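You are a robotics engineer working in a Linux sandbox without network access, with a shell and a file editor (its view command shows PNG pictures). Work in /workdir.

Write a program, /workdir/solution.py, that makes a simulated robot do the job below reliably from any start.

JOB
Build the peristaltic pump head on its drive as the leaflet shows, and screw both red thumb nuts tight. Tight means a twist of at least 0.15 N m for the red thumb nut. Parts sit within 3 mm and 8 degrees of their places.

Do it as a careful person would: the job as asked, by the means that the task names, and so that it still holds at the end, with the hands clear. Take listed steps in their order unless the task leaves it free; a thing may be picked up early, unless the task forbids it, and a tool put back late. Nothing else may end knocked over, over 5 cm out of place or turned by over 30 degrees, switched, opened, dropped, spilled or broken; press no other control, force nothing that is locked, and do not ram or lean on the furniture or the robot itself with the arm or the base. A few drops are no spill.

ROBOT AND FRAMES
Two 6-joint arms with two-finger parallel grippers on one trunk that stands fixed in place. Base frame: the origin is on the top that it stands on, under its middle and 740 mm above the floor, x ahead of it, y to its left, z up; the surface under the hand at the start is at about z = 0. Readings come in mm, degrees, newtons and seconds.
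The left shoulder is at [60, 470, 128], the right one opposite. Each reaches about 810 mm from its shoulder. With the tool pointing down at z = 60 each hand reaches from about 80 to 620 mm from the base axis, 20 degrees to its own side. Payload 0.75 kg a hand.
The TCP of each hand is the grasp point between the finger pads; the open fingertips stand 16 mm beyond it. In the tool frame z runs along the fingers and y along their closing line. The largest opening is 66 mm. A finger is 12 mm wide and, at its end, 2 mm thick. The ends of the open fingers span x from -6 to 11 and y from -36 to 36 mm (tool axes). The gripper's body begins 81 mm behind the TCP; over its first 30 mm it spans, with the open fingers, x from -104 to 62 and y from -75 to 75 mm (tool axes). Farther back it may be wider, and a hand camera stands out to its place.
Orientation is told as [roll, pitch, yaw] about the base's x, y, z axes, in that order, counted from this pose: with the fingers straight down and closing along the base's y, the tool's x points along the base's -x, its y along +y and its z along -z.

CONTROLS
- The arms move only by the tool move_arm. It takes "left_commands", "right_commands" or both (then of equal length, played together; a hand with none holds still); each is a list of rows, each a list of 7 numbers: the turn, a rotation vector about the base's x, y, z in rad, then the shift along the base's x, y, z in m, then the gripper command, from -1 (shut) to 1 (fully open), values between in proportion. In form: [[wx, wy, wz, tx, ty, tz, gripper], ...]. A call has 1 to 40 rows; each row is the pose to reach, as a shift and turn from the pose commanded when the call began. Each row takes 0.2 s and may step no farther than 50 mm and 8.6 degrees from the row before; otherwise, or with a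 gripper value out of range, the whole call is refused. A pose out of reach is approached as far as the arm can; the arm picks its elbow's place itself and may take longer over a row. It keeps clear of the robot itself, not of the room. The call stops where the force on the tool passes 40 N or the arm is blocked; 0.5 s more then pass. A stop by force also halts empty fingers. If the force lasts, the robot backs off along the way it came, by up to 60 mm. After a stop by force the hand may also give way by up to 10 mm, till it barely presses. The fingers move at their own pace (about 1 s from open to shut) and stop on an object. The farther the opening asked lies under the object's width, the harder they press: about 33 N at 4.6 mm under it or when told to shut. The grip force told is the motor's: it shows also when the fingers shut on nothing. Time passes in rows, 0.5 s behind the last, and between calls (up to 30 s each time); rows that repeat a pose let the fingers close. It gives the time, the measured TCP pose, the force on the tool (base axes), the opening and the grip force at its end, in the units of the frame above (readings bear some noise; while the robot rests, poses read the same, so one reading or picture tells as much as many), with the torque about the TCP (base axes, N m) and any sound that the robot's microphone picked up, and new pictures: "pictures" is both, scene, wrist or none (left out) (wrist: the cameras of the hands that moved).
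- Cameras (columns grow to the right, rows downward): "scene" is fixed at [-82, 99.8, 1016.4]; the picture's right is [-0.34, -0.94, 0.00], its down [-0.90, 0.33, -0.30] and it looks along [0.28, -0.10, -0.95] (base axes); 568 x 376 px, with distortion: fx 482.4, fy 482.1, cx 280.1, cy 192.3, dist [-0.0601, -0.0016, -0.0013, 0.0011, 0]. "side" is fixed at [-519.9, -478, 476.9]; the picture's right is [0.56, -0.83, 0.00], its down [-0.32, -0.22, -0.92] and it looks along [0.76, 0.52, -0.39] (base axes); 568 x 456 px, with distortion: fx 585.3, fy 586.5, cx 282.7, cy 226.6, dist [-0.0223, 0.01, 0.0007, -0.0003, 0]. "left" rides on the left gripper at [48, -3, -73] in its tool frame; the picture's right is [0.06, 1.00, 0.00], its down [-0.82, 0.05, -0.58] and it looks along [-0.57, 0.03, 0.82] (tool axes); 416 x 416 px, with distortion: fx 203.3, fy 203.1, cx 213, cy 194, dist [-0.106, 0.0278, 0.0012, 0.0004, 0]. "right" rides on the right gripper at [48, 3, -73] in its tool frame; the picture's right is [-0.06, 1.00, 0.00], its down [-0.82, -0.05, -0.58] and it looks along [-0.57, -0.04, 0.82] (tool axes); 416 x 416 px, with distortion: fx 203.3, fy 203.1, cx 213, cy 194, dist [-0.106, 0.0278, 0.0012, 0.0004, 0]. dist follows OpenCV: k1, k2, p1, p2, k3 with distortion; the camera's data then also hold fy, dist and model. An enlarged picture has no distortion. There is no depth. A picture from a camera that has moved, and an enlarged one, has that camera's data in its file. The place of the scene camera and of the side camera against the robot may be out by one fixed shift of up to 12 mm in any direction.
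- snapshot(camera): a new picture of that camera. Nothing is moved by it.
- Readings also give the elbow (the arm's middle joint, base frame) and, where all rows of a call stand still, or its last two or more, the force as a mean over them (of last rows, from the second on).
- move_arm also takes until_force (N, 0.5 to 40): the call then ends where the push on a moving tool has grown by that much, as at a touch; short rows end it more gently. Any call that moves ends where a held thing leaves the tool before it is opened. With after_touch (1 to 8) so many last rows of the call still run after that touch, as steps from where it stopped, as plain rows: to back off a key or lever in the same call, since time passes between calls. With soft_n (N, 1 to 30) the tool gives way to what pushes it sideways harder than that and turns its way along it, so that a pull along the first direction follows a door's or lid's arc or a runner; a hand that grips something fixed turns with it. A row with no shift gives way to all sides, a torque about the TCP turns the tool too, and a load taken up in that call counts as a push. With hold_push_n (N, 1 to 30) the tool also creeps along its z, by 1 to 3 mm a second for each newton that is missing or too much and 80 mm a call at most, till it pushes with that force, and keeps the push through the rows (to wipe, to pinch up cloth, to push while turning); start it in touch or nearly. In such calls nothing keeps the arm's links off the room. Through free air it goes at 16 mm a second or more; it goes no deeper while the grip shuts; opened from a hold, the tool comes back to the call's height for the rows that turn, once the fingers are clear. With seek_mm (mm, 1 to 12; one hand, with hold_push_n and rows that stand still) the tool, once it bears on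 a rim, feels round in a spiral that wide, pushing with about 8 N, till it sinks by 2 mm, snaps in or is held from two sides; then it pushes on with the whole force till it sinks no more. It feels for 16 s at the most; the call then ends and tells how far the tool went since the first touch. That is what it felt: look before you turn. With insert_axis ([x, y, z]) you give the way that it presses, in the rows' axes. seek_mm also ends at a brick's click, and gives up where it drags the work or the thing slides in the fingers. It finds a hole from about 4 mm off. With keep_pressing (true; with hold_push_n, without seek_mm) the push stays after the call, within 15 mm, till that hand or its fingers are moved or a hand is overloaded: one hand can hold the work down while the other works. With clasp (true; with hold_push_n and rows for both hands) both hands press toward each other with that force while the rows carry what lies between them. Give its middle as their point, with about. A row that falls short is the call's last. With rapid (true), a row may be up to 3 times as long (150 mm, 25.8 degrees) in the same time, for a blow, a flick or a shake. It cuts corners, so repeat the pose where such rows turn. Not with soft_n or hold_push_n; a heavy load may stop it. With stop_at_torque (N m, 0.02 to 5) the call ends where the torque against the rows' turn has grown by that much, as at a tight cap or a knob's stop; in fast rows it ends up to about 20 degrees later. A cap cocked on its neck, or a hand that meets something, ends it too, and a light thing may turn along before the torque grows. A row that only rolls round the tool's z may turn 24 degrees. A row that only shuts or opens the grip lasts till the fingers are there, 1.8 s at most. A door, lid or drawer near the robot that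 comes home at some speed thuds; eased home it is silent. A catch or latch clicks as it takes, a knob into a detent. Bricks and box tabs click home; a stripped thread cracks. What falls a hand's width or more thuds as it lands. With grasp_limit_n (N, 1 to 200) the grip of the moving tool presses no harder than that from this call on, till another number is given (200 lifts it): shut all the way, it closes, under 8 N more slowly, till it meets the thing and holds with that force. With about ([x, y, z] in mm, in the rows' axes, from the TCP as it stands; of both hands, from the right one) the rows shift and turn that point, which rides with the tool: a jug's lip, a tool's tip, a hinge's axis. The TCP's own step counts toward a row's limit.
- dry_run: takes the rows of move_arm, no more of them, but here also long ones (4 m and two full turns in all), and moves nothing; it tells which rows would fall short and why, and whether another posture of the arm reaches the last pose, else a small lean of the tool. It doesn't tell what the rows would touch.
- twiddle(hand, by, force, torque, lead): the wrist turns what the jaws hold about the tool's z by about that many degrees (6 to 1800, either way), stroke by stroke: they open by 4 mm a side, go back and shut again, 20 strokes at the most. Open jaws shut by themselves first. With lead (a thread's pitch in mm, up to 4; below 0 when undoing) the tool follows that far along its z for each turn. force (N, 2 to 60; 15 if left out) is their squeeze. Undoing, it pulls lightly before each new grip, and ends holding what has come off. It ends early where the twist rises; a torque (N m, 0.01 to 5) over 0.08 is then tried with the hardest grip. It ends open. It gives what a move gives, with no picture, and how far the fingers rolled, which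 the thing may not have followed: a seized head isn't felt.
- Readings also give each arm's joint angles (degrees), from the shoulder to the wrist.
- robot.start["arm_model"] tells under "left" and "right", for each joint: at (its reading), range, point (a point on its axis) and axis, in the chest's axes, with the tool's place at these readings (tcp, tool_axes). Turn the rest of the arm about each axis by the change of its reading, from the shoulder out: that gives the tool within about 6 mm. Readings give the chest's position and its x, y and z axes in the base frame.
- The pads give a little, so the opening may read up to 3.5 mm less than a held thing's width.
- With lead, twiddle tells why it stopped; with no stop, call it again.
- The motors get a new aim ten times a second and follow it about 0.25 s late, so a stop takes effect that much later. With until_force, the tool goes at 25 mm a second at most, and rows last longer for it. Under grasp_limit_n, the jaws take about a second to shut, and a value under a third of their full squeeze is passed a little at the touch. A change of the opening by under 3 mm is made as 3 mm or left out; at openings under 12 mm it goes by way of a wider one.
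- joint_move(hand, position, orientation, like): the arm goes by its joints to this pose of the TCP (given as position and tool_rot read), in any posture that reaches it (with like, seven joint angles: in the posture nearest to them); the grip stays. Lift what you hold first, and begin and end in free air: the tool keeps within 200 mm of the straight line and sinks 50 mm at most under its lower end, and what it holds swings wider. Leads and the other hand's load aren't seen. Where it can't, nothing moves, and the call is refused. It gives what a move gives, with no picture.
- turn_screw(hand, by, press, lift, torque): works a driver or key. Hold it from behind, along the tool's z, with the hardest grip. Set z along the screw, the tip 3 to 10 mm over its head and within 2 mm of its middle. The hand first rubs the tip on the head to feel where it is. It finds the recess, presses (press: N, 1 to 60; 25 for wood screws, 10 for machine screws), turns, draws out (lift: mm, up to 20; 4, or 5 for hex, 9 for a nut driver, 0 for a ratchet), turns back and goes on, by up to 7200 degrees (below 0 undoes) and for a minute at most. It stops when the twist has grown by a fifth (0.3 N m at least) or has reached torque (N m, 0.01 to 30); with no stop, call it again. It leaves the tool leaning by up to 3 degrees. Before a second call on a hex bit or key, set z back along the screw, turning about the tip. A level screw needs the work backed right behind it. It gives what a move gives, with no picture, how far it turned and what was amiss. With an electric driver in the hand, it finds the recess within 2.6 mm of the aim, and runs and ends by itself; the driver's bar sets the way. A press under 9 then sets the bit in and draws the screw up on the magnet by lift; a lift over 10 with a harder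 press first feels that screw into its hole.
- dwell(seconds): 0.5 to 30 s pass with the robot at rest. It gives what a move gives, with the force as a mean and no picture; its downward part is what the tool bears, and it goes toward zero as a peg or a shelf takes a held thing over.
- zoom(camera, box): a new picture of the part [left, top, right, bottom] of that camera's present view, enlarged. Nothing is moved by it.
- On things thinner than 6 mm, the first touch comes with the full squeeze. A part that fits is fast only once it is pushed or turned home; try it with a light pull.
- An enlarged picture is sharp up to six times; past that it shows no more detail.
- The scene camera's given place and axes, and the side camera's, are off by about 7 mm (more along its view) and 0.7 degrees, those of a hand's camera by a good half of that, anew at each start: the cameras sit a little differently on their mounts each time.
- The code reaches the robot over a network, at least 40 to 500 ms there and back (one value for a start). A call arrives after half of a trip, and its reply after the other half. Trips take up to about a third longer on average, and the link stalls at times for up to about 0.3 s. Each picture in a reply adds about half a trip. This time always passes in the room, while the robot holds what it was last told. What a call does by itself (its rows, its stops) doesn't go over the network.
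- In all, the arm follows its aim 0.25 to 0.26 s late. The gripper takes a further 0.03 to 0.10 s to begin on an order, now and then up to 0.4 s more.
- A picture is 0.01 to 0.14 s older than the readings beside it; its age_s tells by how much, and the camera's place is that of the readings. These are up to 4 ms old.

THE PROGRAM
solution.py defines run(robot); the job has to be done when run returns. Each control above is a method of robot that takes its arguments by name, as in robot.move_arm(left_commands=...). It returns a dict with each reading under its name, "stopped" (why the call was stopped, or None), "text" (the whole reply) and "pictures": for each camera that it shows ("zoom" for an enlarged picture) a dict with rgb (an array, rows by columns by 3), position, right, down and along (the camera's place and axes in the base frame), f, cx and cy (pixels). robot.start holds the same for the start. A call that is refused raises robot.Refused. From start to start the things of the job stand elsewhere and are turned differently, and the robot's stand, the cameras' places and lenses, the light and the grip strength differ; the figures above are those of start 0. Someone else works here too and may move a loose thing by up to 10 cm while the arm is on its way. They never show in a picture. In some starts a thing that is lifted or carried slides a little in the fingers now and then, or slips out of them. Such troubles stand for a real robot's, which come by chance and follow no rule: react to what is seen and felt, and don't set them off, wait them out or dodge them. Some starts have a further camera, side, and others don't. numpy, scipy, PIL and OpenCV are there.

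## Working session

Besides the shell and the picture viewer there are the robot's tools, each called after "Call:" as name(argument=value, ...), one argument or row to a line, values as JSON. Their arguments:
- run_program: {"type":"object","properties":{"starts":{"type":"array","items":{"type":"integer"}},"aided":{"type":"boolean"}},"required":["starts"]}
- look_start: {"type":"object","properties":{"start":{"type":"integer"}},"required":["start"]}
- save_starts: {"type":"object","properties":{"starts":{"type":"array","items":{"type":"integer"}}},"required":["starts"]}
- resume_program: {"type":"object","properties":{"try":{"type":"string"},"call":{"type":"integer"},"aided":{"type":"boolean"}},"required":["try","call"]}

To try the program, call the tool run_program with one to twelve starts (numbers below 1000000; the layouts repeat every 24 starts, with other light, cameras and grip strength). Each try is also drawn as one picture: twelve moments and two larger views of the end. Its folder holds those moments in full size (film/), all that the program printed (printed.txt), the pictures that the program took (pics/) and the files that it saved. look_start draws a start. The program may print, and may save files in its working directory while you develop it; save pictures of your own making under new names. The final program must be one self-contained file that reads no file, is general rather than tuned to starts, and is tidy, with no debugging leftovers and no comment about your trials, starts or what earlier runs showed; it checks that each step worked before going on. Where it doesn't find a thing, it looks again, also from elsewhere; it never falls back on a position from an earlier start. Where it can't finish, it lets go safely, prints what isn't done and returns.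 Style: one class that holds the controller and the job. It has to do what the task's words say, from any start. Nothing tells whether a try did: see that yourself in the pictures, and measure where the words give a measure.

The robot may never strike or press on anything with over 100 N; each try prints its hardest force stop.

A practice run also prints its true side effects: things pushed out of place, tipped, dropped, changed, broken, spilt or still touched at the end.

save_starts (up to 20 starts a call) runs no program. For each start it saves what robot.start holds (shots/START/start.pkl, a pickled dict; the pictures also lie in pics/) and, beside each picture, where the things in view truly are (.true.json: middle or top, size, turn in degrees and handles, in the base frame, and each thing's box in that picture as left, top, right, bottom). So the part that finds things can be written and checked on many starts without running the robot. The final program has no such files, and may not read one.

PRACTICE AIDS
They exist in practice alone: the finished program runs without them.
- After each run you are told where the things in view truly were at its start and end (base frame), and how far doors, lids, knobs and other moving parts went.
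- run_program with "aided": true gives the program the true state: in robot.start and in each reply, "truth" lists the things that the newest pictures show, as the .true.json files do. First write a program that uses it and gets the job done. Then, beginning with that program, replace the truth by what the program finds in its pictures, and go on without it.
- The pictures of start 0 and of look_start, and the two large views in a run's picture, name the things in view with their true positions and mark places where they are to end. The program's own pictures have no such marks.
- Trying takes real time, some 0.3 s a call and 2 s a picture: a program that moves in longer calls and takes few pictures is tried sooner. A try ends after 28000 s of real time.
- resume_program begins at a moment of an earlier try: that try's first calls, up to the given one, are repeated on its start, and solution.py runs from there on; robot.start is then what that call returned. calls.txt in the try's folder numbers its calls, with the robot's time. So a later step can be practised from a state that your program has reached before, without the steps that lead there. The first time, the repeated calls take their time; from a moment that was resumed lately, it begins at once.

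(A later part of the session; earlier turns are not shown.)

```bash
cd /workdir && cat src/0_head.py src/b_parts.py src/d_finding.py
```

```text
"""Builds the peristaltic pump head on its drive and tightens both thumb nuts."""

from functools import lru_cache
from itertools import chain
from types import SimpleNamespace

import cv2
import numpy as np
from scipy.ndimage import gaussian_filter1d
from scipy.optimize import least_squares
from scipy.spatial.transform import Rotation

UP = np.array([0.0, 0.0, 1.0])


# ---------------------------------------------------------------- the parts (mm)

DECK = 66.0                      # height of the drive's top
COLLAR, SHAFT_TOP, STUD_TOP = DECK + 3.2, DECK + 49.7, DECK + 36.2
STUD, DOWELS = (0.0, 64.0), ((42.0, -26.0), (-42.0, -26.0))
PINS = ((21.0, 0.0), (0.0, 21.0), (-21.0, 0.0), (0.0, -21.0))
ROTOR_DISC, ROTOR_HUB, ROTOR_PIN, NUT_NECK = 6.0, 25.7, 32.0, 4.5
SLAB = 6.0                       # height of the rest's slab


def disc_shape(radius, height, chamfer, tint):
    shape = new_shape()
    profile = [(0, 0), (radius - chamfer, 0), (radius, chamfer), (radius, height - chamfer),
               (radius - chamfer, height), (0, height)]
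    add_turned(shape, (0, 0), profile, tint, creases=(3,))
    return finished(shape)


def rotor_shape():
    shape = disc_shape(29.0, ROTOR_DISC, 0.5, BLUE)
    shape.rough = disc_shape(29.0, ROTOR_DISC, 0.5, BLUE)
    add_turned(shape, (0, 0), [(0, ROTOR_DISC), (10.5, ROTOR_DISC), (10.5, ROTOR_HUB), (0, ROTOR_HUB)],
               ANY, creases=(2,), bare=(1,))
    shape.walls.pop()
    for quarter, pin in enumerate(PINS):
        add_pin(shape, pin, 2.5, ROTOR_DISC, ROTOR_PIN, 1.0)
        side = about_z(90 * quarter)
        add_line(shape, side @ [5.3, -4.5, ROTOR_HUB], side @ [5.3, 4.5, ROTOR_HUB], UP, -side[:, 0], ANY, True, 1.0)
    return finished(shape)


def plate_shape():
    shape = disc_shape(29.0, 8.0, 0.47, BLUE)
    shape.rough = disc_shape(29.0, 8.0, 0.47, BLUE)
    for pin in PINS:
        add_bore(shape, pin, 2.92, 0.95, 8.0)
    add_bore(shape, (0, 0), 3.42, 0.95, 8.0)
    return finished(shape)


def roller_shape(tint):
    shape = disc_shape(8.0, 19.0, 0.6, tint)
    add_bore(shape, (0, 0), 2.73, 1.03, 19.0)
    return finished(shape)


def nut_shape():
    shape = new_shape()
    add_turned(shape, (0, 0), [(3.35, 0), (6.4, 0), (6.8, 0.4), (6.8, NUT_NECK), (0, NUT_NECK)], ANY, creases=(1,), bare=(3,))
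    add_turned(shape, (0, 0), [(0, NUT_NECK), (9.55, NUT_NECK), (9.9, 4.85), (9.9, 13.65), (9.55, 14.0), (0, 14.0)],
               RED, creases=(1, 4))
    add_bore(shape, (0, 0), 3.35, 0.4, 14.0)
    add_ring(shape, (0, 0), (3.35, 2.0), (3.35, 1.0), (4.35, 0), ANY, True)
    add_ring(shape, (0, 0), (3.35, 1.0), (4.35, 0), (6.4, 0), ANY, True)
    shape.hollows.append(solid("cone", -1e-3, 1.0, (0, 0, 4.35), (0, 0, 3.35)))
    return finished(shape)


def cassette_shape():
    shape = new_shape()
    outer, inner, height, foot = 49.0, 35.0, 26.0, -35.9
    for level, face, profile in ((height, UP, [(outer, 0), (outer, height), (0, height)]),
                                 (0.0, -UP, [(0, 0), (outer, 0), (outer, height)])):
        on_top = level > 0
        add_line(shape, (-9, 76, level), (9, 76, level), face, (0, 1, 0), DARK, on_top)
        for side, span in ((1, (0, 74)), (-1, (106, 180))):
            add_ring(shape, (0, 0), *profile, DARK, on_top, span)
            add_line(shape, (side * outer, foot, level), (side * outer, 0, level), face, (side, 0, 0), DARK, on_top)
            add_line(shape, (side * 12, 49, level), (side * 12, 72, level), face, (side, 0, 0), DARK, on_top)
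            add_line(shape, (side * 48, foot, level), (side * 37, foot, level), face, (0, -1, 0), DARK, on_top)
    add_ring(shape, (0, 0), (outer, height), (inner, height), (inner, 0), ANY, True, (0, 180))
    for side, dowel in zip((1, -1), DOWELS):
        add_line(shape, (side * inner, -30, height), (side * inner, 0, height), UP, (-side, 0, 0), ANY, True)
        add_line(shape, (side * outer, foot, 1), (side * outer, foot, 25), (0, -1, 0), (side, 0, 0), DARK)
        add_bore(shape, dowel, 2.91, 1.0, height)
        shape.solids += [solid("box", 0, height, (*sorted((side * inner, side * outer)), foot, 0)),
                         solid("box", 12, 23, (*sorted((side * 28.5, side * inner)), foot - 14, 0))]
    add_bore(shape, STUD, 3.35, 1.0, height)
    shape.solids += [solid("arc", 0, height, (inner, outer)), solid("arc", 12, 20, (28.5, inner)),
                     solid("box", 0, height, (-12, 12, 40, 76))]
    return finished(shape)


def housing_shape(profile):
    """The drive's box and collar; the profile (half width, z) runs from the bottom outward, up and back inward."""
    shape = new_shape()
    for quarter in range(4):
        out, along = about_z(90 * quarter).T[:2]
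        for before, corner, after in zip(profile, profile[1:], profile[2:]):
            middle = out * (corner[0] + 6 * (quarter % 2)) + (0, 14, corner[1])
            normals = [out * step[1] - UP * step[0] for step in unit(np.diff([before, corner, after], axis=0))]
            on_deck = corner[1] == DECK
            add_line(shape, middle - 62 * along, middle + 62 * along, *normals, ANY if on_deck else GREY, on_deck, 3.0)
    add_turned(shape, (0, 0), [(0, DECK), (10.7, DECK), (10.7, COLLAR - 0.3), (10.4, COLLAR), (0, COLLAR)], BRASS)
    return shape


def drive_shape():
    """The drive, with its origin on the table under the shaft and its y toward the stud."""
    shape = housing_shape([(0, 5), (68, 5), (70, 9), (70, 59.5), (69.2, 61.6), (66.1, 64), (66.1, DECK), (0, DECK)])
    shape.rough = finished(housing_shape([(0, 5), (69.5, 5), (69, 63), (0, 63)]))
    square, taper = DECK + 23.3, DECK + 26.2
    for quarter in range(4):
        side = about_z(90 * quarter)
        slope = side @ unit([2.9, 0, 1.8])
        add_line(shape, side @ [4.95, 4.95, COLLAR + 1], side @ [4.95, 4.95, square - 1], side[:, 0], side[:, 1], ANY, True)
        add_line(shape, side @ [4.95, -4, square], side @ [4.95, 4, square], side[:, 0], slope, ANY, True)
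        add_line(shape, side @ [4.95, -4, COLLAR], side @ [4.95, 4, COLLAR], side[:, 0], UP, ANY, True)
    shape.solids += [solid("box", 9, 59.5, (-70, 70, -62, 90)), solid("box", 5, DECK, (-66, 66, -58, 86)),
                     solid("box", COLLAR, square, (-4.95, 4.95, -4.95, 4.95)),
                     solid("box", square, taper, (-3.2, 3.2, -3.2, 3.2))]
    add_pin(shape, (0, 0), 2.93, taper, SHAFT_TOP, 1.0)
    add_pin(shape, STUD, 2.93, DECK, STUD_TOP, 1.0)
    for dowel in DOWELS:
        add_pin(shape, dowel, 2.35, DECK, DECK + 14, 0.8)
    return finished(shape)


def mast_shape():
    """The robot's own trunk."""
    shape = new_shape()
    add_turned(shape, (0, 0), [(0, 0), (49, 0), (49, 45), (0, 45)], GREY)
    shape.solids += [solid("cone", 45, 64, (0, 0, 44)), solid("cone", 64, 86, (0, 0, 32)),
                     solid("box", 86, 104, (-23, 23, -23, 23)), solid("cone", 104, 500, (0, 0, 19), (-155, 0, 24))]
    return finished(shape, 20.0)


def rest_shape():
    """The slab with two pedestals that the plate lies on."""
    shape = new_shape()
    for quarter in range(4):
        (out, along), (half, length) = about_z(90 * quarter).T[:2], ((84, 42), (42, 84))[quarter % 2]
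        for level, face in ((0.0, -UP), (SLAB, UP)):
            middle = half * out + level * UP
            add_line(shape, middle - (length - 4) * along, middle + (length - 4) * along, out, face, GREY, pitch=4.0)
    shape.solids += [solid("box", 0, SLAB, (-84, 84, -42, 42))] + [solid("cone", SLAB, 18, (x, 0, 15)) for x in (44, -44)]
    return finished(shape, 20.0)


SHAPES = {
    "rotor": rotor_shape(), "plate": plate_shape(), "roller": roller_shape(LIGHT), "nut": nut_shape(),
    "held roller": roller_shape(ANY),
    "cassette": cassette_shape(), "drive": drive_shape(), "mast": mast_shape(), "rest": rest_shape(),
    "leaflet": body(solid("box", 0, 265, (-210, 210, -96, 96), (-210, 210, 48, 96))),
    "arm foot": body(solid("cone", 0, 22, (0, 0, 110)), solid("cone", 22, 85, (0, 0, 72)),
                     solid("cone", 85, 175, (0, 0, 50))),
    "guard": body(solid("cone", 0, 88, (0, 0, 120))),       # round an arm's foot, where the robot may refuse to go
}
SHAPES["drive with plate"] = stacked(
    (SHAPES["drive"], 0.0), (SHAPES["rotor"].rough, COLLAR), (SHAPES["plate"].rough, COLLAR + ROTOR_HUB),
    (body(solid("cone", ROTOR_DISC, ROTOR_HUB, (0, 0, 28.0))), COLLAR))
SHAPES["drive with cassette"] = stacked((SHAPES["drive with plate"], 0.0), (SHAPES["cassette"], DECK))


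def new_thing(kind, pose, doubt=0.0, loose=False):
    """Something in the room; doubt tells by how much (mm) it may be out of that pose."""
    return SimpleNamespace(kind=kind, shape=SHAPES[kind], pose=pose, doubt=doubt, loose=loose, strikes=0)


def middle_of(thing):
    return carry(thing.pose, thing.shape.middle)


def upended(shape, pose):
    return pose @ frame(turn([np.pi, 0.0, 0.0]), 2 * shape.middle[2] * UP)


def likewise(part, pose):
    """Of the poses in which a part looks the same, one with its former top on top, and level if it lies on its side."""
    if part.kind in ("roller", "plate") and pose[:3, 2] @ (part.pose[:3, 2] + UP) < 0:
        pose = upended(part.shape, pose)
    if part.kind in ("roller", "nut") and 45 < tilt_of(pose) < 135:
        pose = pose @ frame(about_z(np.degrees(np.arctan2(pose[2, 1], pose[2, 0]))))
    return pose


def lowest(shape, pose):
    return carry(pose, shape.skin)[:, 2].min()


# ---------------------------------------------------------------- finding things

CELL = 4.0
GROUND = np.stack(np.meshgrid(np.arange(-440, 680, CELL), np.arange(-640, 640, CELL), indexing="ij"), axis=-1)
COLOUR = {"rotor": "blue", "plate": "blue", "roller": "light", "nut": "red"}
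# The patch that a thing of each colour makes: its height, and its least and greatest size (square mm).
PATCHES = {"blue": (14, 600, 6000), "light": (10, 130, 600), "red": (8, 90, 650), "brass": (3, 50, 900)}
# How a part may lie if it isn't upright: its tilt, and the step in which the tilt's direction is tried (degrees).
LIES = {"rotor": ((25, 60), (105, 45), (180, 360)), "plate": ((20, 60),), "roller": ((90, 30),),
        "nut": ((90, 30), (180, 360))}
SURE, LIKELY = 0.72, 0.5          # shares of an outline that must show in the pictures
AROUND = np.array([(0, 0, 0), (1, 0, 0), (-1, 0, 0), (0, 1, 0), (0, -1, 0)])


def chroma(view):
    """Red against green, blue against green, and brightness, as logarithms."""
    red, green, blue = cv2.split(np.log(cv2.GaussianBlur(view.rgb, (0, 0), 0.8) + 6))
    return np.dstack([red - green, blue - green, green])


def table_colour(view):
    values = chroma(view).reshape(-1, 3)
    values = values[(values[:, 2] > 4.2) & (np.abs(values[:, 1]) < 0.25)]
    return np.median(values[values[:, 0] < np.percentile(values[:, 0], 10) + 0.08], axis=0)


def colours(view):
    """Masks of the colours that tell the things from the table and from each other."""
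    if view.masks is None:
        red, blue, light = cv2.split(chroma(view) - view.arm.table.astype(np.float32))
        table = (red < 0.11) & (np.abs(blue) < 0.13) & (light > -1.0)
        if table.mean() > 0.03:
            light -= np.median(light[table])
        view.masks = {"table": table & (light > -0.7), "blue": (blue - 0.5 * red > 0.38) & (light > -1.3),
                      "red": (red > 0.55) & (blue > -0.35), "brass": (blue < -0.36) & (red > 0.25),
                      "light": (red >= 0.11) & (red < 0.45) & (np.abs(blue) < 0.25) & (light > -0.45),
                      "dark": (light < -0.65) & (blue < 0.3) & (red < 0.55)}
    return view.masks


def blobs(view, colour, floor=0.0):
    """The middles of those patches of a colour that have the size of a thing, the most steeply seen first."""
    level, least, most = np.add(PATCHES[colour], (floor, 0, 0))
    mask = cv2.morphologyEx(colours(view)[colour].astype(np.uint8), cv2.MORPH_CLOSE, np.ones((3, 3)))
    _, _, stats, centres = cv2.connectedComponentsWithStats(mask)
    found = []
    for area, centre in zip(stats[1:, cv2.CC_STAT_AREA], centres[1:]):
        way, right, down = rays(view, centre + [(0, 0), (1, 0), (0, 1)])
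        size = area * np.linalg.norm(cross(right - way, down - way)) * ((view.pose[2, 3] - level) / way[2]) ** 2
        if area >= 12 and way[2] < -0.6 and least < size < most:
            found.append((way[2], tuple(centre)))
    return [centre for _, centre in sorted(found)]


def chart(views, colour, level, screens):
    """A map of a level plane: 1 where the views show this colour, -1 where another, 0 where none sees it."""
    points = np.dstack([GROUND, np.full(GROUND.shape[:2], level)])
    votes, weights = 0.0, 1e-3
    for view in views:
        clear = np.ones(view.rgb.shape[:2], np.float32)
        for shape, pose, _ in [*screens, *view.screens]:
            corners = carry(pose, shape.skin)
            corners = corners[(corners - view.pose[:3, 3]) @ view.pose[:3, 2] > 5]
            if len(corners):
                cv2.fillConvexPoly(clear, cv2.convexHull(project(view, corners).astype(np.int32)), 0)
        pixels = project(view, points)
        weight = sampled(clear, pixels) * np.maximum(unit(view.pose[:3, 3] - points)[..., 2] - 0.45, 0) ** 2
        votes = votes + weight * sampled(2 * colours(view)[colour].astype(np.float32) - 1, pixels)
        weights = weights + weight
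    return (votes / weights).astype(np.float32)


def best_match(ground, stencil, radius):
    """The pose at which a map agrees best with a stencil (weights as a function of x and y), and how well."""
    steps = np.arange(-(radius // CELL), radius // CELL + 1) * CELL
    cells = np.stack(np.meshgrid(steps, steps, [0.0], indexing="ij"), axis=-1)[:, :, 0]
    best = (-1.0, None)
    for yaw in range(0, 360, 3):
        weights = stencil(cells @ about_z(yaw)).astype(np.float32)
        scores = cv2.filter2D(ground, -1, weights / np.abs(weights).sum(), borderType=cv2.BORDER_CONSTANT)
        cell = np.unravel_index(scores.argmax(), scores.shape)
        if scores[cell] > best[0]:
            best = (float(scores[cell]), frame(about_z(yaw), (*GROUND[cell], 0.0)))
    return best


def leaflet_stencil(points):
    """Bare table before the leaflet's front edge and beside its corners, and none behind the edge."""
    aside, behind = np.abs(points[..., 0]) - 210, points[..., 1] + 96
    return ((aside < 0) * ((-24 < behind) & (behind < 0)) - 1.0 * ((aside < 0) & (0 < behind) & (behind < 24))
            + 4.0 * ((4 < aside) & (aside < 40) & (-8 < behind) & (behind < 20)))


def cassette_stencil(points):
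    outside = distance(SHAPES["cassette"].solids, points + [0, 0, 25])
    return 1.5 * (outside < -0.5) - 1.0 * ((9 < outside) & (outside < 16))


def rest_stencil(points):
    outside = distance(SHAPES["rest"].solids, points + [0, 0, 1])
    return 1.0 * ((5 < outside) & (outside < 16)) - 0.8 * (outside < -0.5)


def merit(fit):
    """By how many the edge samples that show outnumber those that don't."""
    return fit.count * (2 - 1 / fit.share) if fit.count else -np.inf


def filled(view, kind, pose, colour=None):
    """The share of a thing's silhouette that has its own colour, or the one given."""
    shape, inside = SHAPES[kind].rough or SHAPES[kind], np.zeros(view.rgb.shape[:2], np.uint8)
    cv2.fillConvexPoly(inside, cv2.convexHull(np.round(project(view, carry(pose, shape.skin))).astype(np.int32)), 1)
    inside = cv2.erode(inside, np.ones((3, 3))) > 0
    masks = colours(view)
    return masks[colour or COLOUR[kind]][inside].sum() / (inside.sum() - 0.7 * masks["dark"][inside].sum() + 1)


def best_fit(kind, guesses, view, reach, spread, screens=()):
    """The best of the fits from several guesses; a disc's pins or holes are tried all round."""
    shape, distinct = SHAPES[kind], []
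    fits = [fit_shape(shape, guess, view, (reach, (reach + 2.6) / 2, 2.6), spread, screens) for guess in guesses]
    for fit in sorted(fits, key=merit, reverse=True):
        if len(distinct) < 3 and all(np.linalg.norm(gap(fit.pose, other.pose)[3:]) > 0.15 for other in distinct):
            distinct.append(fit)
    if kind in ("rotor", "plate"):
        spun = [fit_shape(shape, fit.pose @ frame(about_z(yaw)), view, (1.6,), spread, screens)
                for fit in distinct for yaw in range(-45, 45, 6)]
        distinct = sorted(spun, key=merit)[-3:]
    return max((fit_shape(shape, fit.pose, view, (2.0, 1.0, 0.6), spread, screens) for fit in distinct), key=merit)


def fit_near(shape, guess, view, reaches, spread, screens=()):
    """A fit that is tried again from all round the guess unless it is a good one."""
    fit = fit_shape(shape, guess, view, reaches, spread, screens)
    if fit.share > 0.64:
        return fit
    return max((fit_shape(shape, frame(None, shift) @ guess, view, ladder, spread, screens)
                for shift in 0.6 * reaches[0] * AROUND for ladder in (reaches, reaches[1:])), key=merit)


def fit_held(part, view):
    """A held part's pose in the tool's frame; it may have slid or tipped between the pads."""
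    kind = "held roller" if part.kind == "roller" else part.kind
    fit = fit_shape(SHAPES[kind], part.in_tool, view, (4, 2, 1, 0.6), (3, 0.5, 2, 1, 3, 3))
    if fit.share > 0.8:
        return fit
    pads = frame(None, (0, 0, 10))
    guesses = [pads @ frame(turn([0, tip, 0]), (x, 0, z)) @ inverse(pads) @ part.in_tool
               for x, z in ((0, 0), (0, 4), (4, 0), (-4, 0)) for tip in (0.0, 0.08, -0.08, 0.22, -0.22)]
    other = best_fit(kind, guesses, view, 3.0, (4, 0.5, 4, 1, 6, 4))
    return other if merit(other) > merit(fit) + 15 else fit


def fit_drive(kind, view, pixel, height):
    """The drive's pose, given the pixel of a point on its shaft."""
    x, y, _ = on_level(view, [pixel], height)[0]
    guesses = [frame(about_z(yaw), (x, y, 0.0)) for yaw in range(0, 360, 15)]
    return best_fit(kind, guesses, view, 12.0, (5, 5, 12, 4, 4, 10))


def recognise(view, kinds, pixel, screens):
    """The part of one of some kinds that a picture shows at a pixel, however it lies; None if there is none."""
    def resting(kind, rot):
        shape = SHAPES[kind]
        height = ((shape.middle - shape.skin) @ rot[2]).max() + (12 if kind == "plate" else 0)
        return frame(rot, on_level(view, [pixel], height)[0] - rot @ shape.middle)

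    best = None
    for askew in (False, True):
        for kind in kinds:
            rots = [turn(np.radians(tilt) * about_z(heading)[0]) for tilt, step in LIES[kind]
                    for heading in range(0, 360, step)] if askew else [np.eye(3)]
            guesses = [pose for pose in (resting(kind, rot) for rot in rots) if filled(view, kind, pose) > 0.45]
            if guesses:
                spread = (6, 6, 10 if kind == "plate" else 4, *((10, 10) if askew else (1.5, 1.5)), 10)
                fit = best_fit(kind, guesses, view, SHAPES[kind].radius / 5 + 2, spread, screens)
                fit.kind, fit.merit = kind, merit(fit) * (0.8 if askew else 1.0)
                if fit.share > LIKELY and fit.count >= 40 and filled(view, kind, fit.pose) > 0.6 \
                        and (not best or fit.merit > best.merit):
                    best = fit
        if best and best.share > (SURE if len(kinds) == 1 else 0.92):
            break
    return best
```

```bash
cd /workdir && cat src/e_planning.py; cat build.sh devtail.py t_drop.py t_res.py
```

```text
# ---------------------------------------------------------------- planning grips and routes

def grip_table(point, depth, across, width, play, yaws, leans, cost=0.0):
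    """Ways to hold a part: this point of it lies between the pads, depth above the fingertips."""
    grips = []
    for lean in leans:
        for yaw in yaws:
            rot = about_z(yaw) @ turn([0.0, np.radians(lean), 0.0]) @ DOWN
            grips.append(SimpleNamespace(
                tool=frame(rot, point - rot @ [across, 0.0, FINGERTIP - depth]), yaw=yaw, lean=lean,
                style=(width, depth, lean), width=width, opening=min(FULL_OPENING, width + 2 * play),
                square=not lean and across < 1, cost=cost + (min(abs(lean), 50) / 15) ** 1.5))
    return grips


ALL_ROUND, LEANS = range(0, 360, 15), (0, 15, -15, 30, -30, 45, -45)
SLIGHT_LEANS = (4, -4, 7, -7)
GRIPS = {
    "rotor": (grip_table((0, 0, 20), 7, 2.0, 21.0, 6, range(45, 360, 90), [0])
              + grip_table((0, 0, 3), 2, 2.5, 58.0, 4, ALL_ROUND, (*LEANS, 60, -60), 4.0)),
    "roller": (grip_table((0, 0, 12), 7, 2.5, 16.0, 6, ALL_ROUND, LEANS)
               + grip_table((0, 0, 13), 6, 2.5, 16.0, 5, ALL_ROUND, SLIGHT_LEANS, 4.0)
               + grip_table((0, 0, 12), 6, 6.0, 16.0, 5, ALL_ROUND, LEANS[:5], 3.0)
               + grip_table((0, 0, 9.5), 1.0, 3.0, 16.0, 6, ALL_ROUND, (45, -45), 2.0)
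               + grip_table((0, 0, 9.5), 4.0, 3.0, 16.0, 6, (0, 180), (90, -90))),
    "plate": grip_table((0, 0, 5), 4, 2.5, 58.0, 4, ALL_ROUND, LEANS[:5]),
    "cassette": grip_table((0, 62, 16), 9, 2.5, 24.0, 7, (90, 270), LEANS[:5]),
    "nut": (grip_table((0, 0, 9.5), 6, 0.5, 20.4, 6, ALL_ROUND, LEANS)
            + grip_table((0, 0, 10.5), 5, 1.5, 20.4, 5, ALL_ROUND, SLIGHT_LEANS, 4.0)
            + grip_table((0, 0, 9.5), 5, 6.0, 20.4, 5, ALL_ROUND, LEANS, 3.0)
            + grip_table((0, 0, 9.0), 2.0, 3.0, 20.4, 6, ALL_ROUND, (45, -45), 2.0)
            + grip_table((0, 0, 6.5), 2.0, 3.0, 20.4, 6, ALL_ROUND, (135, -135))
            + grip_table((0, 0, 9.0), 5.0, 3.0, 20.4, 6, (0, 180), (90, -90))),
}
SYMMETRY = {"rotor": 90, "roller": 15, "plate": 90, "cassette": 360, "nut": 15}
STANDOFF, WIDE_BERTH, TRAVEL_HEIGHT = 45.0, 22.0, 190.0


def backed_off(tool, length):
    return tool @ frame(None, (0, 0, -length))


def raised(pose, height):
    return frame(pose[:3, :3], pose[:3, 3] + height * UP)


def room(arm, tool, opening, things, load=None, floor=0.0):
    """How far (mm) the hand, what it holds and the forearm stay from the table and the things."""
    hand, stand = hand_shape(round(opening)), posture(arm, tool)
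    points = [carry(tool, hand.skin), np.linspace(stand.elbow, stand.wrist, 12)]
    needs = [hand.room, np.full(12, 40.0)]
    if load:
        points.append(carry(tool @ load.in_tool, load.shape.skin))
        needs.append(np.zeros(len(load.shape.skin)))
    points, needs = np.vstack(points), np.concatenate(needs)
    least = min(WIDE_BERTH + 20, (points[:, 2] - floor - needs).min())
    for thing in things:
        near = ((points - middle_of(thing)) ** 2).sum(1) < (thing.shape.radius + thing.doubt + least + needs) ** 2
        if near.any():
            apart = distance(thing.shape.solids, carry(inverse(thing.pose), points[near]))
            least = min(least, (apart - needs[near]).min() - thing.doubt)
    return least


def hold_cost(arm, part, pose, tool, opening, things, putting=False):
    """What speaks against taking a part that lies at a pose, or against putting it there."""
    if tool[2, 2] > -0.45:
        return np.inf
    stations = [raised(tool, 1.4 * way) if putting else backed_off(tool, way) for way in (0, STANDOFF / 3, STANDOFF)]
    cost = max(strain(arm, station) for station in stations)
    if cost == np.inf or any(np.linalg.norm(gap(tool, bar) * [1, 1, 1, 60, 60, 60]) < 12 for bar in arm.barred):
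        return np.inf
    floor = lowest(part.shape, pose)
    least = min(room(arm, station, opening, things, floor=floor if floor < 4 else 0.0) for station in stations)
    if least < (0.5 if putting else -3.5):
        return np.inf
    cost += 12 / (least + 0.5) if least > 0.5 else 30 - 8 * least
    return cost + max(0.0, 6 - room(arm, tool, opening, [arm.guard], floor=-50)) / 1.5


def best_put(arm, part, in_tool, opening, places, things):
    """The cost and pose of the easiest way to put a held part at one of some places, and that place."""
    grip = inverse(in_tool)
    poses = [(place @ frame(about_z(spin)), place) for place in places for spin in range(0, 360, SYMMETRY[part.kind])]
    options = [(hold_cost(arm, part, pose, pose @ grip, opening, things, True), pose, place) for pose, place in poses]
    return min([(np.inf, None, None), *options], key=lambda option: option[0])


def best_transfer(arms, part, places, things, square=False):
    """The best way in which one hand can take a part and put it at one of some places; None if there is none."""
    styles, best = {}, SimpleNamespace(cost=np.inf)
    for grip in GRIPS[part.kind]:
        if grip.square or not square:
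            styles.setdefault((grip.style, grip.yaw % SYMMETRY[part.kind]), []).append(grip)
    for grips in sorted(styles.values(), key=lambda grips: grips[0].cost):
        for arm in arms if grips[0].cost < best.cost else []:
            cost, grip = min(((grip.cost + hold_cost(arm, part, part.pose, part.pose @ grip.tool, grip.opening, things),
                               grip) for grip in grips), key=lambda pair: pair[0])
            if cost < best.cost:
                cost += best_put(arm, part, inverse(grip.tool), grip.opening, places, things)[0]
                if cost < best.cost:
                    best = SimpleNamespace(arm=arm, grip=grip, cost=cost)
    return best if best.cost < np.inf else None


def sweep(arm, opening, things):
    """The least and the greatest roll (degrees) through which the wrist can turn freely where it is."""
    ends, needed = [], min(10.0, room(arm, true_pose(arm), opening, things) - 1)
    for step in (-10, 10):
        roll = roll_of(arm)
        while (roll + step) / step < 16 and room(arm, true_pose(arm, rolled(arm, arm.joints, roll + step)), opening, things) > needed:
            roll += step
        ends.append(roll)
    return ends


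def free_spots(table, radius, arms, things):
    """Bare and roomy places on the table: some that both hands reach, and some for each hand alone."""
    bare = (table > 0.4).astype(np.uint8)
    whole = cv2.fillConvexPoly(np.zeros_like(bare), cv2.convexHull(cv2.findNonZero(cv2.erode(bare, np.ones((7, 7))))), 1)
    clear, inside = (cv2.distanceTransform(mask, cv2.DIST_L2, 5)[::3, ::3] * CELL for mask in (bare, whole))
    points = np.pad(GROUND[::3, ::3][(clear > radius + 6) & (inside > 120)], ((0, 0), (0, 1)))
    low, high = (np.min([distance(thing.shape.solids, carry(inverse(thing.pose), points + height * UP)) - thing.doubt
                         for thing in things if height < thing.shape.middle[2] * 2], axis=0) for height in (3, 60))
    roomy, spots = np.minimum(low - radius, 40) + 0.4 * np.minimum(high, 130) - 0.03 * np.abs(points[:, 1]), []
    for group, count, easy in ((arms, 8, 530), (arms[:1], 11, 380), (arms[1:], 14, 380)):
        reach = np.max([np.linalg.norm((points - arm.shoulder)[:, :2], axis=1) for arm in group], axis=0)
        for index in np.argsort(np.maximum(reach - easy, 0) - roomy):
            if len(spots) == count:
                break
            if low[index] > radius + 12 and all(np.linalg.norm(points[index] - spot) > 35 for spot in spots):
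                spots.append(points[index])
    return spots


def lying_at(shape, rot, spot):
    """The pose of a thing that rests on the table with its middle over a spot."""
    return frame(rot, spot - rot @ shape.middle * [1, 1, 0] - lowest(shape, frame(rot)) * UP)


def open_ground(arm):
    return np.array([220.0, 200.0 * arm.side])


def within_reach(arm, position, yaw):
    """Easy poses with the fingers down, as near as may be to the one asked for."""
    easy = np.append(open_ground(arm), position[2])
    for share in np.linspace(0, 1, 21):
        for change in (0, 30, -30, 60, -60, 90, -90, 135, -135, 180):
            pose = tool_pose(position + share * (easy - position), yaw + change)
            if strain(arm, pose) < 3:
                yield pose


def route(arm, goal, opening, things):
    """A path to a pose that gives everything a wide berth, except as it begins and ends; None if there is none."""
    start, chance, things = true_pose(arm), np.random.default_rng(0), [*things, arm.guard]
    ends = [(pose[:3, 3], room(arm, pose, opening, things, arm.load)) for pose in (start, goal)]
    if room(arm, goal, opening, things[:-1], arm.load) < -1:
        return None

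    def leg(first, last):
        least = np.inf
        for pose in glide(arm, first, last, 12.0):
            free = room(arm, pose, opening, things, arm.load)
            need = min([berth] + [at_end - 1.5 + 0.15 * np.linalg.norm(pose[:3, 3] - end) for end, at_end in ends])
            if free < need or (strain(arm, pose) == np.inf and np.linalg.norm(pose[:3, 3] - ends[0][0]) > 30):
                return None
            least = min(least, free)
        return glide(arm, first, last, float(np.clip(1.2 * least, 12, 36)))

    def onward(pose, scatter):
        """A stop higher up, or at random one that lies aside and toward the arm's open ground."""
        rise, inward, upright = scatter * chance.random(3)
        stop = raised(pose, max(TRAVEL_HEIGHT - pose[2, 3], 0.0) * (1 - rise))
        stop[:2, 3] += inward ** 2 * (open_ground(arm) - stop[:2, 3])
        return nudged(stop, scatter * chance.normal(size=6) * [35, 35, 15, 0.1, 0.1, 0.3]
                      + np.append(np.zeros(3), upright * swing_between(pose[:3, 2], -UP)))

    def shortest(stops):
        if len(stops) < 2:
            return []
        return next(poses + shortest(stops[i:]) for i in range(len(stops) - 1, 0, -1)
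                    for poses in [leg(stops[0], stops[i]) or (i == 1 and glide(arm, *stops[:2], 12.0))] if poses)

    trees = [[start]], [[goal]]       # rows of stops that lead away from either end
    for attempt in range(800):
        berth = WIDE_BERTH if attempt < 300 else WIDE_BERTH / 2
        tree, other = trees[attempt % 2], trees[1 - attempt % 2]
        branch = tree[chance.integers(len(tree))]
        branch = branch + [onward(branch[-1], min(attempt // 2 / 12, 1.0))]
        if leg(*branch[-2:]):
            tree.append(branch)
            for link in other[:-3:-1]:
                if leg(branch[-1], link[-1]):
                    return shortest(link + branch[::-1] if attempt % 2 else branch + link[::-1])
    return None
#!/bin/bash
# usage: build.sh [tail files]
cd /workdir; cat src/*.py "$@" > solution.py; python3 -m py_compile solution.py && wc -l solution.py
import pickle, time, traceback, functools
class Logged:
    def __init__(s, robot):
        s._r = robot; s.start = robot.start; s.Refused = robot.Refused; s.log = [dict(call='start', r=robot.start)]; s.n = 0; s.lines = []; s.depth = 0
    def __getattr__(s, name):
        f = getattr(s._r, name)
        def g(**k):
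            s.n += 1
            try: r = f(**k)
            except s.Refused as e:
                s.log.append(dict(call=name, n=s.n, k=k, refused=str(e))); s.say('REFUSED', name, str(e)[:200]); raise
            s.log.append(dict(call=name, n=s.n, k=k, r=r))
            if name not in ('move_arm', 'zoom', 'snapshot', 'dry_run'): s.say(name, k, r['text'][:0], r.get('stopped'))
            return r
        return g
    def say(s, *a): s.lines.append('%3d ' % s.n + ' ' * s.depth + ' '.join(str(x) for x in a))
    def note(s, tag, **k): s.log.append(dict(call='note', n=s.n, tag=tag, **k))
    def save(s):
        pickle.dump(s.log, open('log.pkl', 'wb')); open('trace.txt', 'w').write('\n'.join(s.lines) + '\n')
R = None
np.set_printoptions(precision=1, suppress=True, linewidth=200)
DEG = np.array([1, 1, 1] + [57.3] * 3)
def brief(x):
    if isinstance(x, SimpleNamespace):
        if hasattr(x, 'shoulder'): return x.name[0].upper()
        if hasattr(x, 'count'): return 'fit %.2f/%d' % (x.share, x.count)
        if hasattr(x, 'kind'): return '%s%s' % (x.kind, x.pose[:3, 3])
        if hasattr(x, 'style'): return 'grip%s/%d' % (x.style, x.yaw)
        return '.'
    if isinstance(x, np.ndarray): return str(x[:3, 3]) if x.shape == (4, 4) else str(x) if x.size < 7 else '.'
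    if isinstance(x, float): return '%.1f' % x
    if isinstance(x, (list, tuple)): return '[%s]' % ' '.join(brief(y) for y in x) if len(x) < 4 else '[%d]' % len(x)
    if isinstance(x, dict): return '.'
    return str(x)
def traced(name, f):
    @functools.wraps(f)
    def g(self, *a, **k):
        R.say('>' + name, *[brief(x) for x in a]); R.depth += 1
        try: r = f(self, *a, **k)
        finally: R.depth -= 1
        if r is not None: R.say('<' + name, brief(r))
        return r
    return g
def instrument():
    global fit_shape, best_fit, calibrate, fit_near
    quiet = {'refresh', 'heard', 'others', 'screens', 'slide', 'seen_by', 'look', 'zoom', 'loose', 'move', 'steer', 'set_jaws', 'move_drive', 'roll', 'wanted', 'approach', 'note'}
    for n, f in list(vars(PumpBuilder).items()):
        if callable(f) and n[0] != '_' and n not in quiet: setattr(PumpBuilder, n, traced(n, f))
    fp = PumpBuilder.fit_part
    def fit_part(self, kind): checkpoint(self); return fp(self, kind)
    PumpBuilder.fit_part = fit_part
    so = PumpBuilder.tighten
    def tighten(self, nut): checkpoint(self); return so(self, nut)
    PumpBuilder.tighten = tighten
    mv = PumpBuilder.steer
    def steer(self, arm, st, opening=None, hold=1, **o):
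        p0 = true_pose(arm); r = mv(self, arm, st, opening, hold, **o); p = true_pose(arm)
        R.say('mv', len(st), 'went', gap(p0, p)[:3], 'off', gap(true_pose(arm, st[-1]), p) * DEG, 'F', arm.force, 'w', arm.opening, 'j%.0f M%.2f' % (roll_of(arm), arm.twist), *o.values(), (r or '')[13:70])
        return r
    PumpBuilder.steer = steer
    state = dict(inside=0); fs, bf, cb = fit_shape, best_fit, calibrate
    def rec(kind, guess, view, r, t0, a=()):
        R.say('fit', kind, '%.2f/%d' % (r.share, r.count), 'at', r.pose[:3, 3], 'yaw %.1f tilt %.1f' % (yaw_of(r.pose), tilt_of(r.pose)), 'd', gap(guess, r.pose) * DEG, 'err', np.array2string(r.error, precision=2), '%.1fs' % (time.process_time() - t0))
        m = r.match
        if m: R.note('fit', kind=kind, rgb=view.rgb.astype(np.uint8), px=project(view, carry(r.pose, m.points)), good=(np.abs(misses(m, r.pose)) < m.slack) & (m.weight > .25), share=r.share, pose=r.pose, guess=guess,
                     view={k: v for k, v in vars(view).items() if k in ('pose', 'focal', 'centre', 'dist', 'opening', 'tool', 'screens')}, args=a)
    def fit_shape(shape, guess, view, *a):
        t0 = time.process_time(); r = fs(shape, guess, view, *a)
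        if not state['inside']: rec(([k for k, v in SHAPES.items() if v is shape] + ['fingers'])[0], guess, view, r, t0, a)
        return r
    def best_fit(kind, guesses, view, *a):
        t0 = time.process_time(); state['inside'] += 1
        try: r = bf(kind, guesses, view, *a)
        finally: state['inside'] -= 1
        rec(kind + '*', guesses[0], view, r, t0, a); return r
    fn = fit_near
    def fit_near(shape, guess, view, *a):
        t0 = time.process_time(); state['inside'] += 1
        try: r = fn(shape, guess, view, *a)
        finally: state['inside'] -= 1
        rec([k for k, v in SHAPES.items() if v is shape][0], guess, view, r, t0, a); return r
    def calibrate(arms, sightings):
        d = cb(arms, sightings)
        R.say('cal', d[:2, 3], '%.1f' % yaw_of(d), *[gap(d, true_pose(s.arm, s.joints) @ s.in_tool) * DEG for s in sightings[-3:]]); return d
    globals().update(fit_shape=fit_shape, best_fit=best_fit, calibrate=calibrate, fit_near=fit_near)
def checkpoint(B, extra=None):
    R.say('CHECKPOINT', R.n + BASE_CALL); pickle.dump(({k: v for k, v in vars(B).items() if k != 'robot'}, extra), open('ckpt_%d.pkl' % (R.n + BASE_CALL), 'wb'))
def restore(B, path):
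    global BASE_CALL
    d, extra = pickle.load(open(path, 'rb')); vars(B).update(d); BASE_CALL = int(path.split('_')[-1][:-4])
    for t in B.things + B.mounted + [a.load for a in B.arms if a.load]: t.shape = SHAPES[t.kind]; vars(t).setdefault('strikes', 0)
    for a in B.arms: vars(a).setdefault('barred', [])
    return extra
BASE_CALL = 0
def run(robot):
    global R
    R = Logged(robot); instrument(); B = PumpBuilder.__new__(PumpBuilder) if 'RESUME' in globals() else PumpBuilder(R); B.robot = R
    import builtins; globals()['print'] = lambda *a: (R.say('PRINT', *a), R.lines.count('') < 6 and (R.lines.append(''), builtins.print(*[str(x)[:70] for x in a])))
    try: dev(B)
    except Exception: R.say(traceback.format_exc()); print(traceback.format_exc()[-200:])
    finally:
        R.say('cpu %.0f' % time.process_time()); R.save()
        pickle.dump({k: v for k, v in vars(B).items() if k != 'robot'}, open('state.pkl', 'wb'))
def dev(B):
    B.work(); import builtins; builtins.print('done', B.done)
P_DROP = 0.45
def dev(B):
    rng = np.random.default_rng(int(abs(R.start['left_position'][0] * 10 + R.start['right_position'][1] * 1000 + R.start['pictures']['scene']['rgb'].sum() % 9973)))
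    st, plan = PumpBuilder.steer, {}
    def steer(self, arm, stations, opening=None, hold=1, **o):
        if arm.load and not arm.asked and opening != arm.load.opening:
            p = plan.setdefault(self.done, dict(left=int(rng.random() < 0.65) if rng.random() < P_DROP else -1))
            p['left'] -= 1
            if p['left'] == -1:
                k = max(1, int(len(stations) * rng.uniform(0.1, 1))) if len(stations) > 4 else len(stations)
                st(self, arm, stations[:k], opening, 0)
                R.say('PRINT DROP', arm.load.kind, (true_pose(arm) @ arm.load.in_tool)[:3, 3])
                g = 2 * (arm.load.width + 5) / 66 - 1
                R.move_arm(**{arm.name + '_commands': [[0] * 6 + [g]] * 3})
                self.heard(R.move_arm(**{arm.name + '_commands': [[0] * 6 + [-1]] * 2}))
                return st(self, arm, [arm.joints])
        return st(self, arm, stations, opening, hold, **o)
    PumpBuilder.steer = steer
    B.work(); import builtins; builtins.print('done', B.done)
RESUME = True
def dev(B):
    restore(B, '/workdir/runs/033_start219/ckpt_339.pkl'); B.heard(R.start)
    B.work(); print('done', B.done)
```

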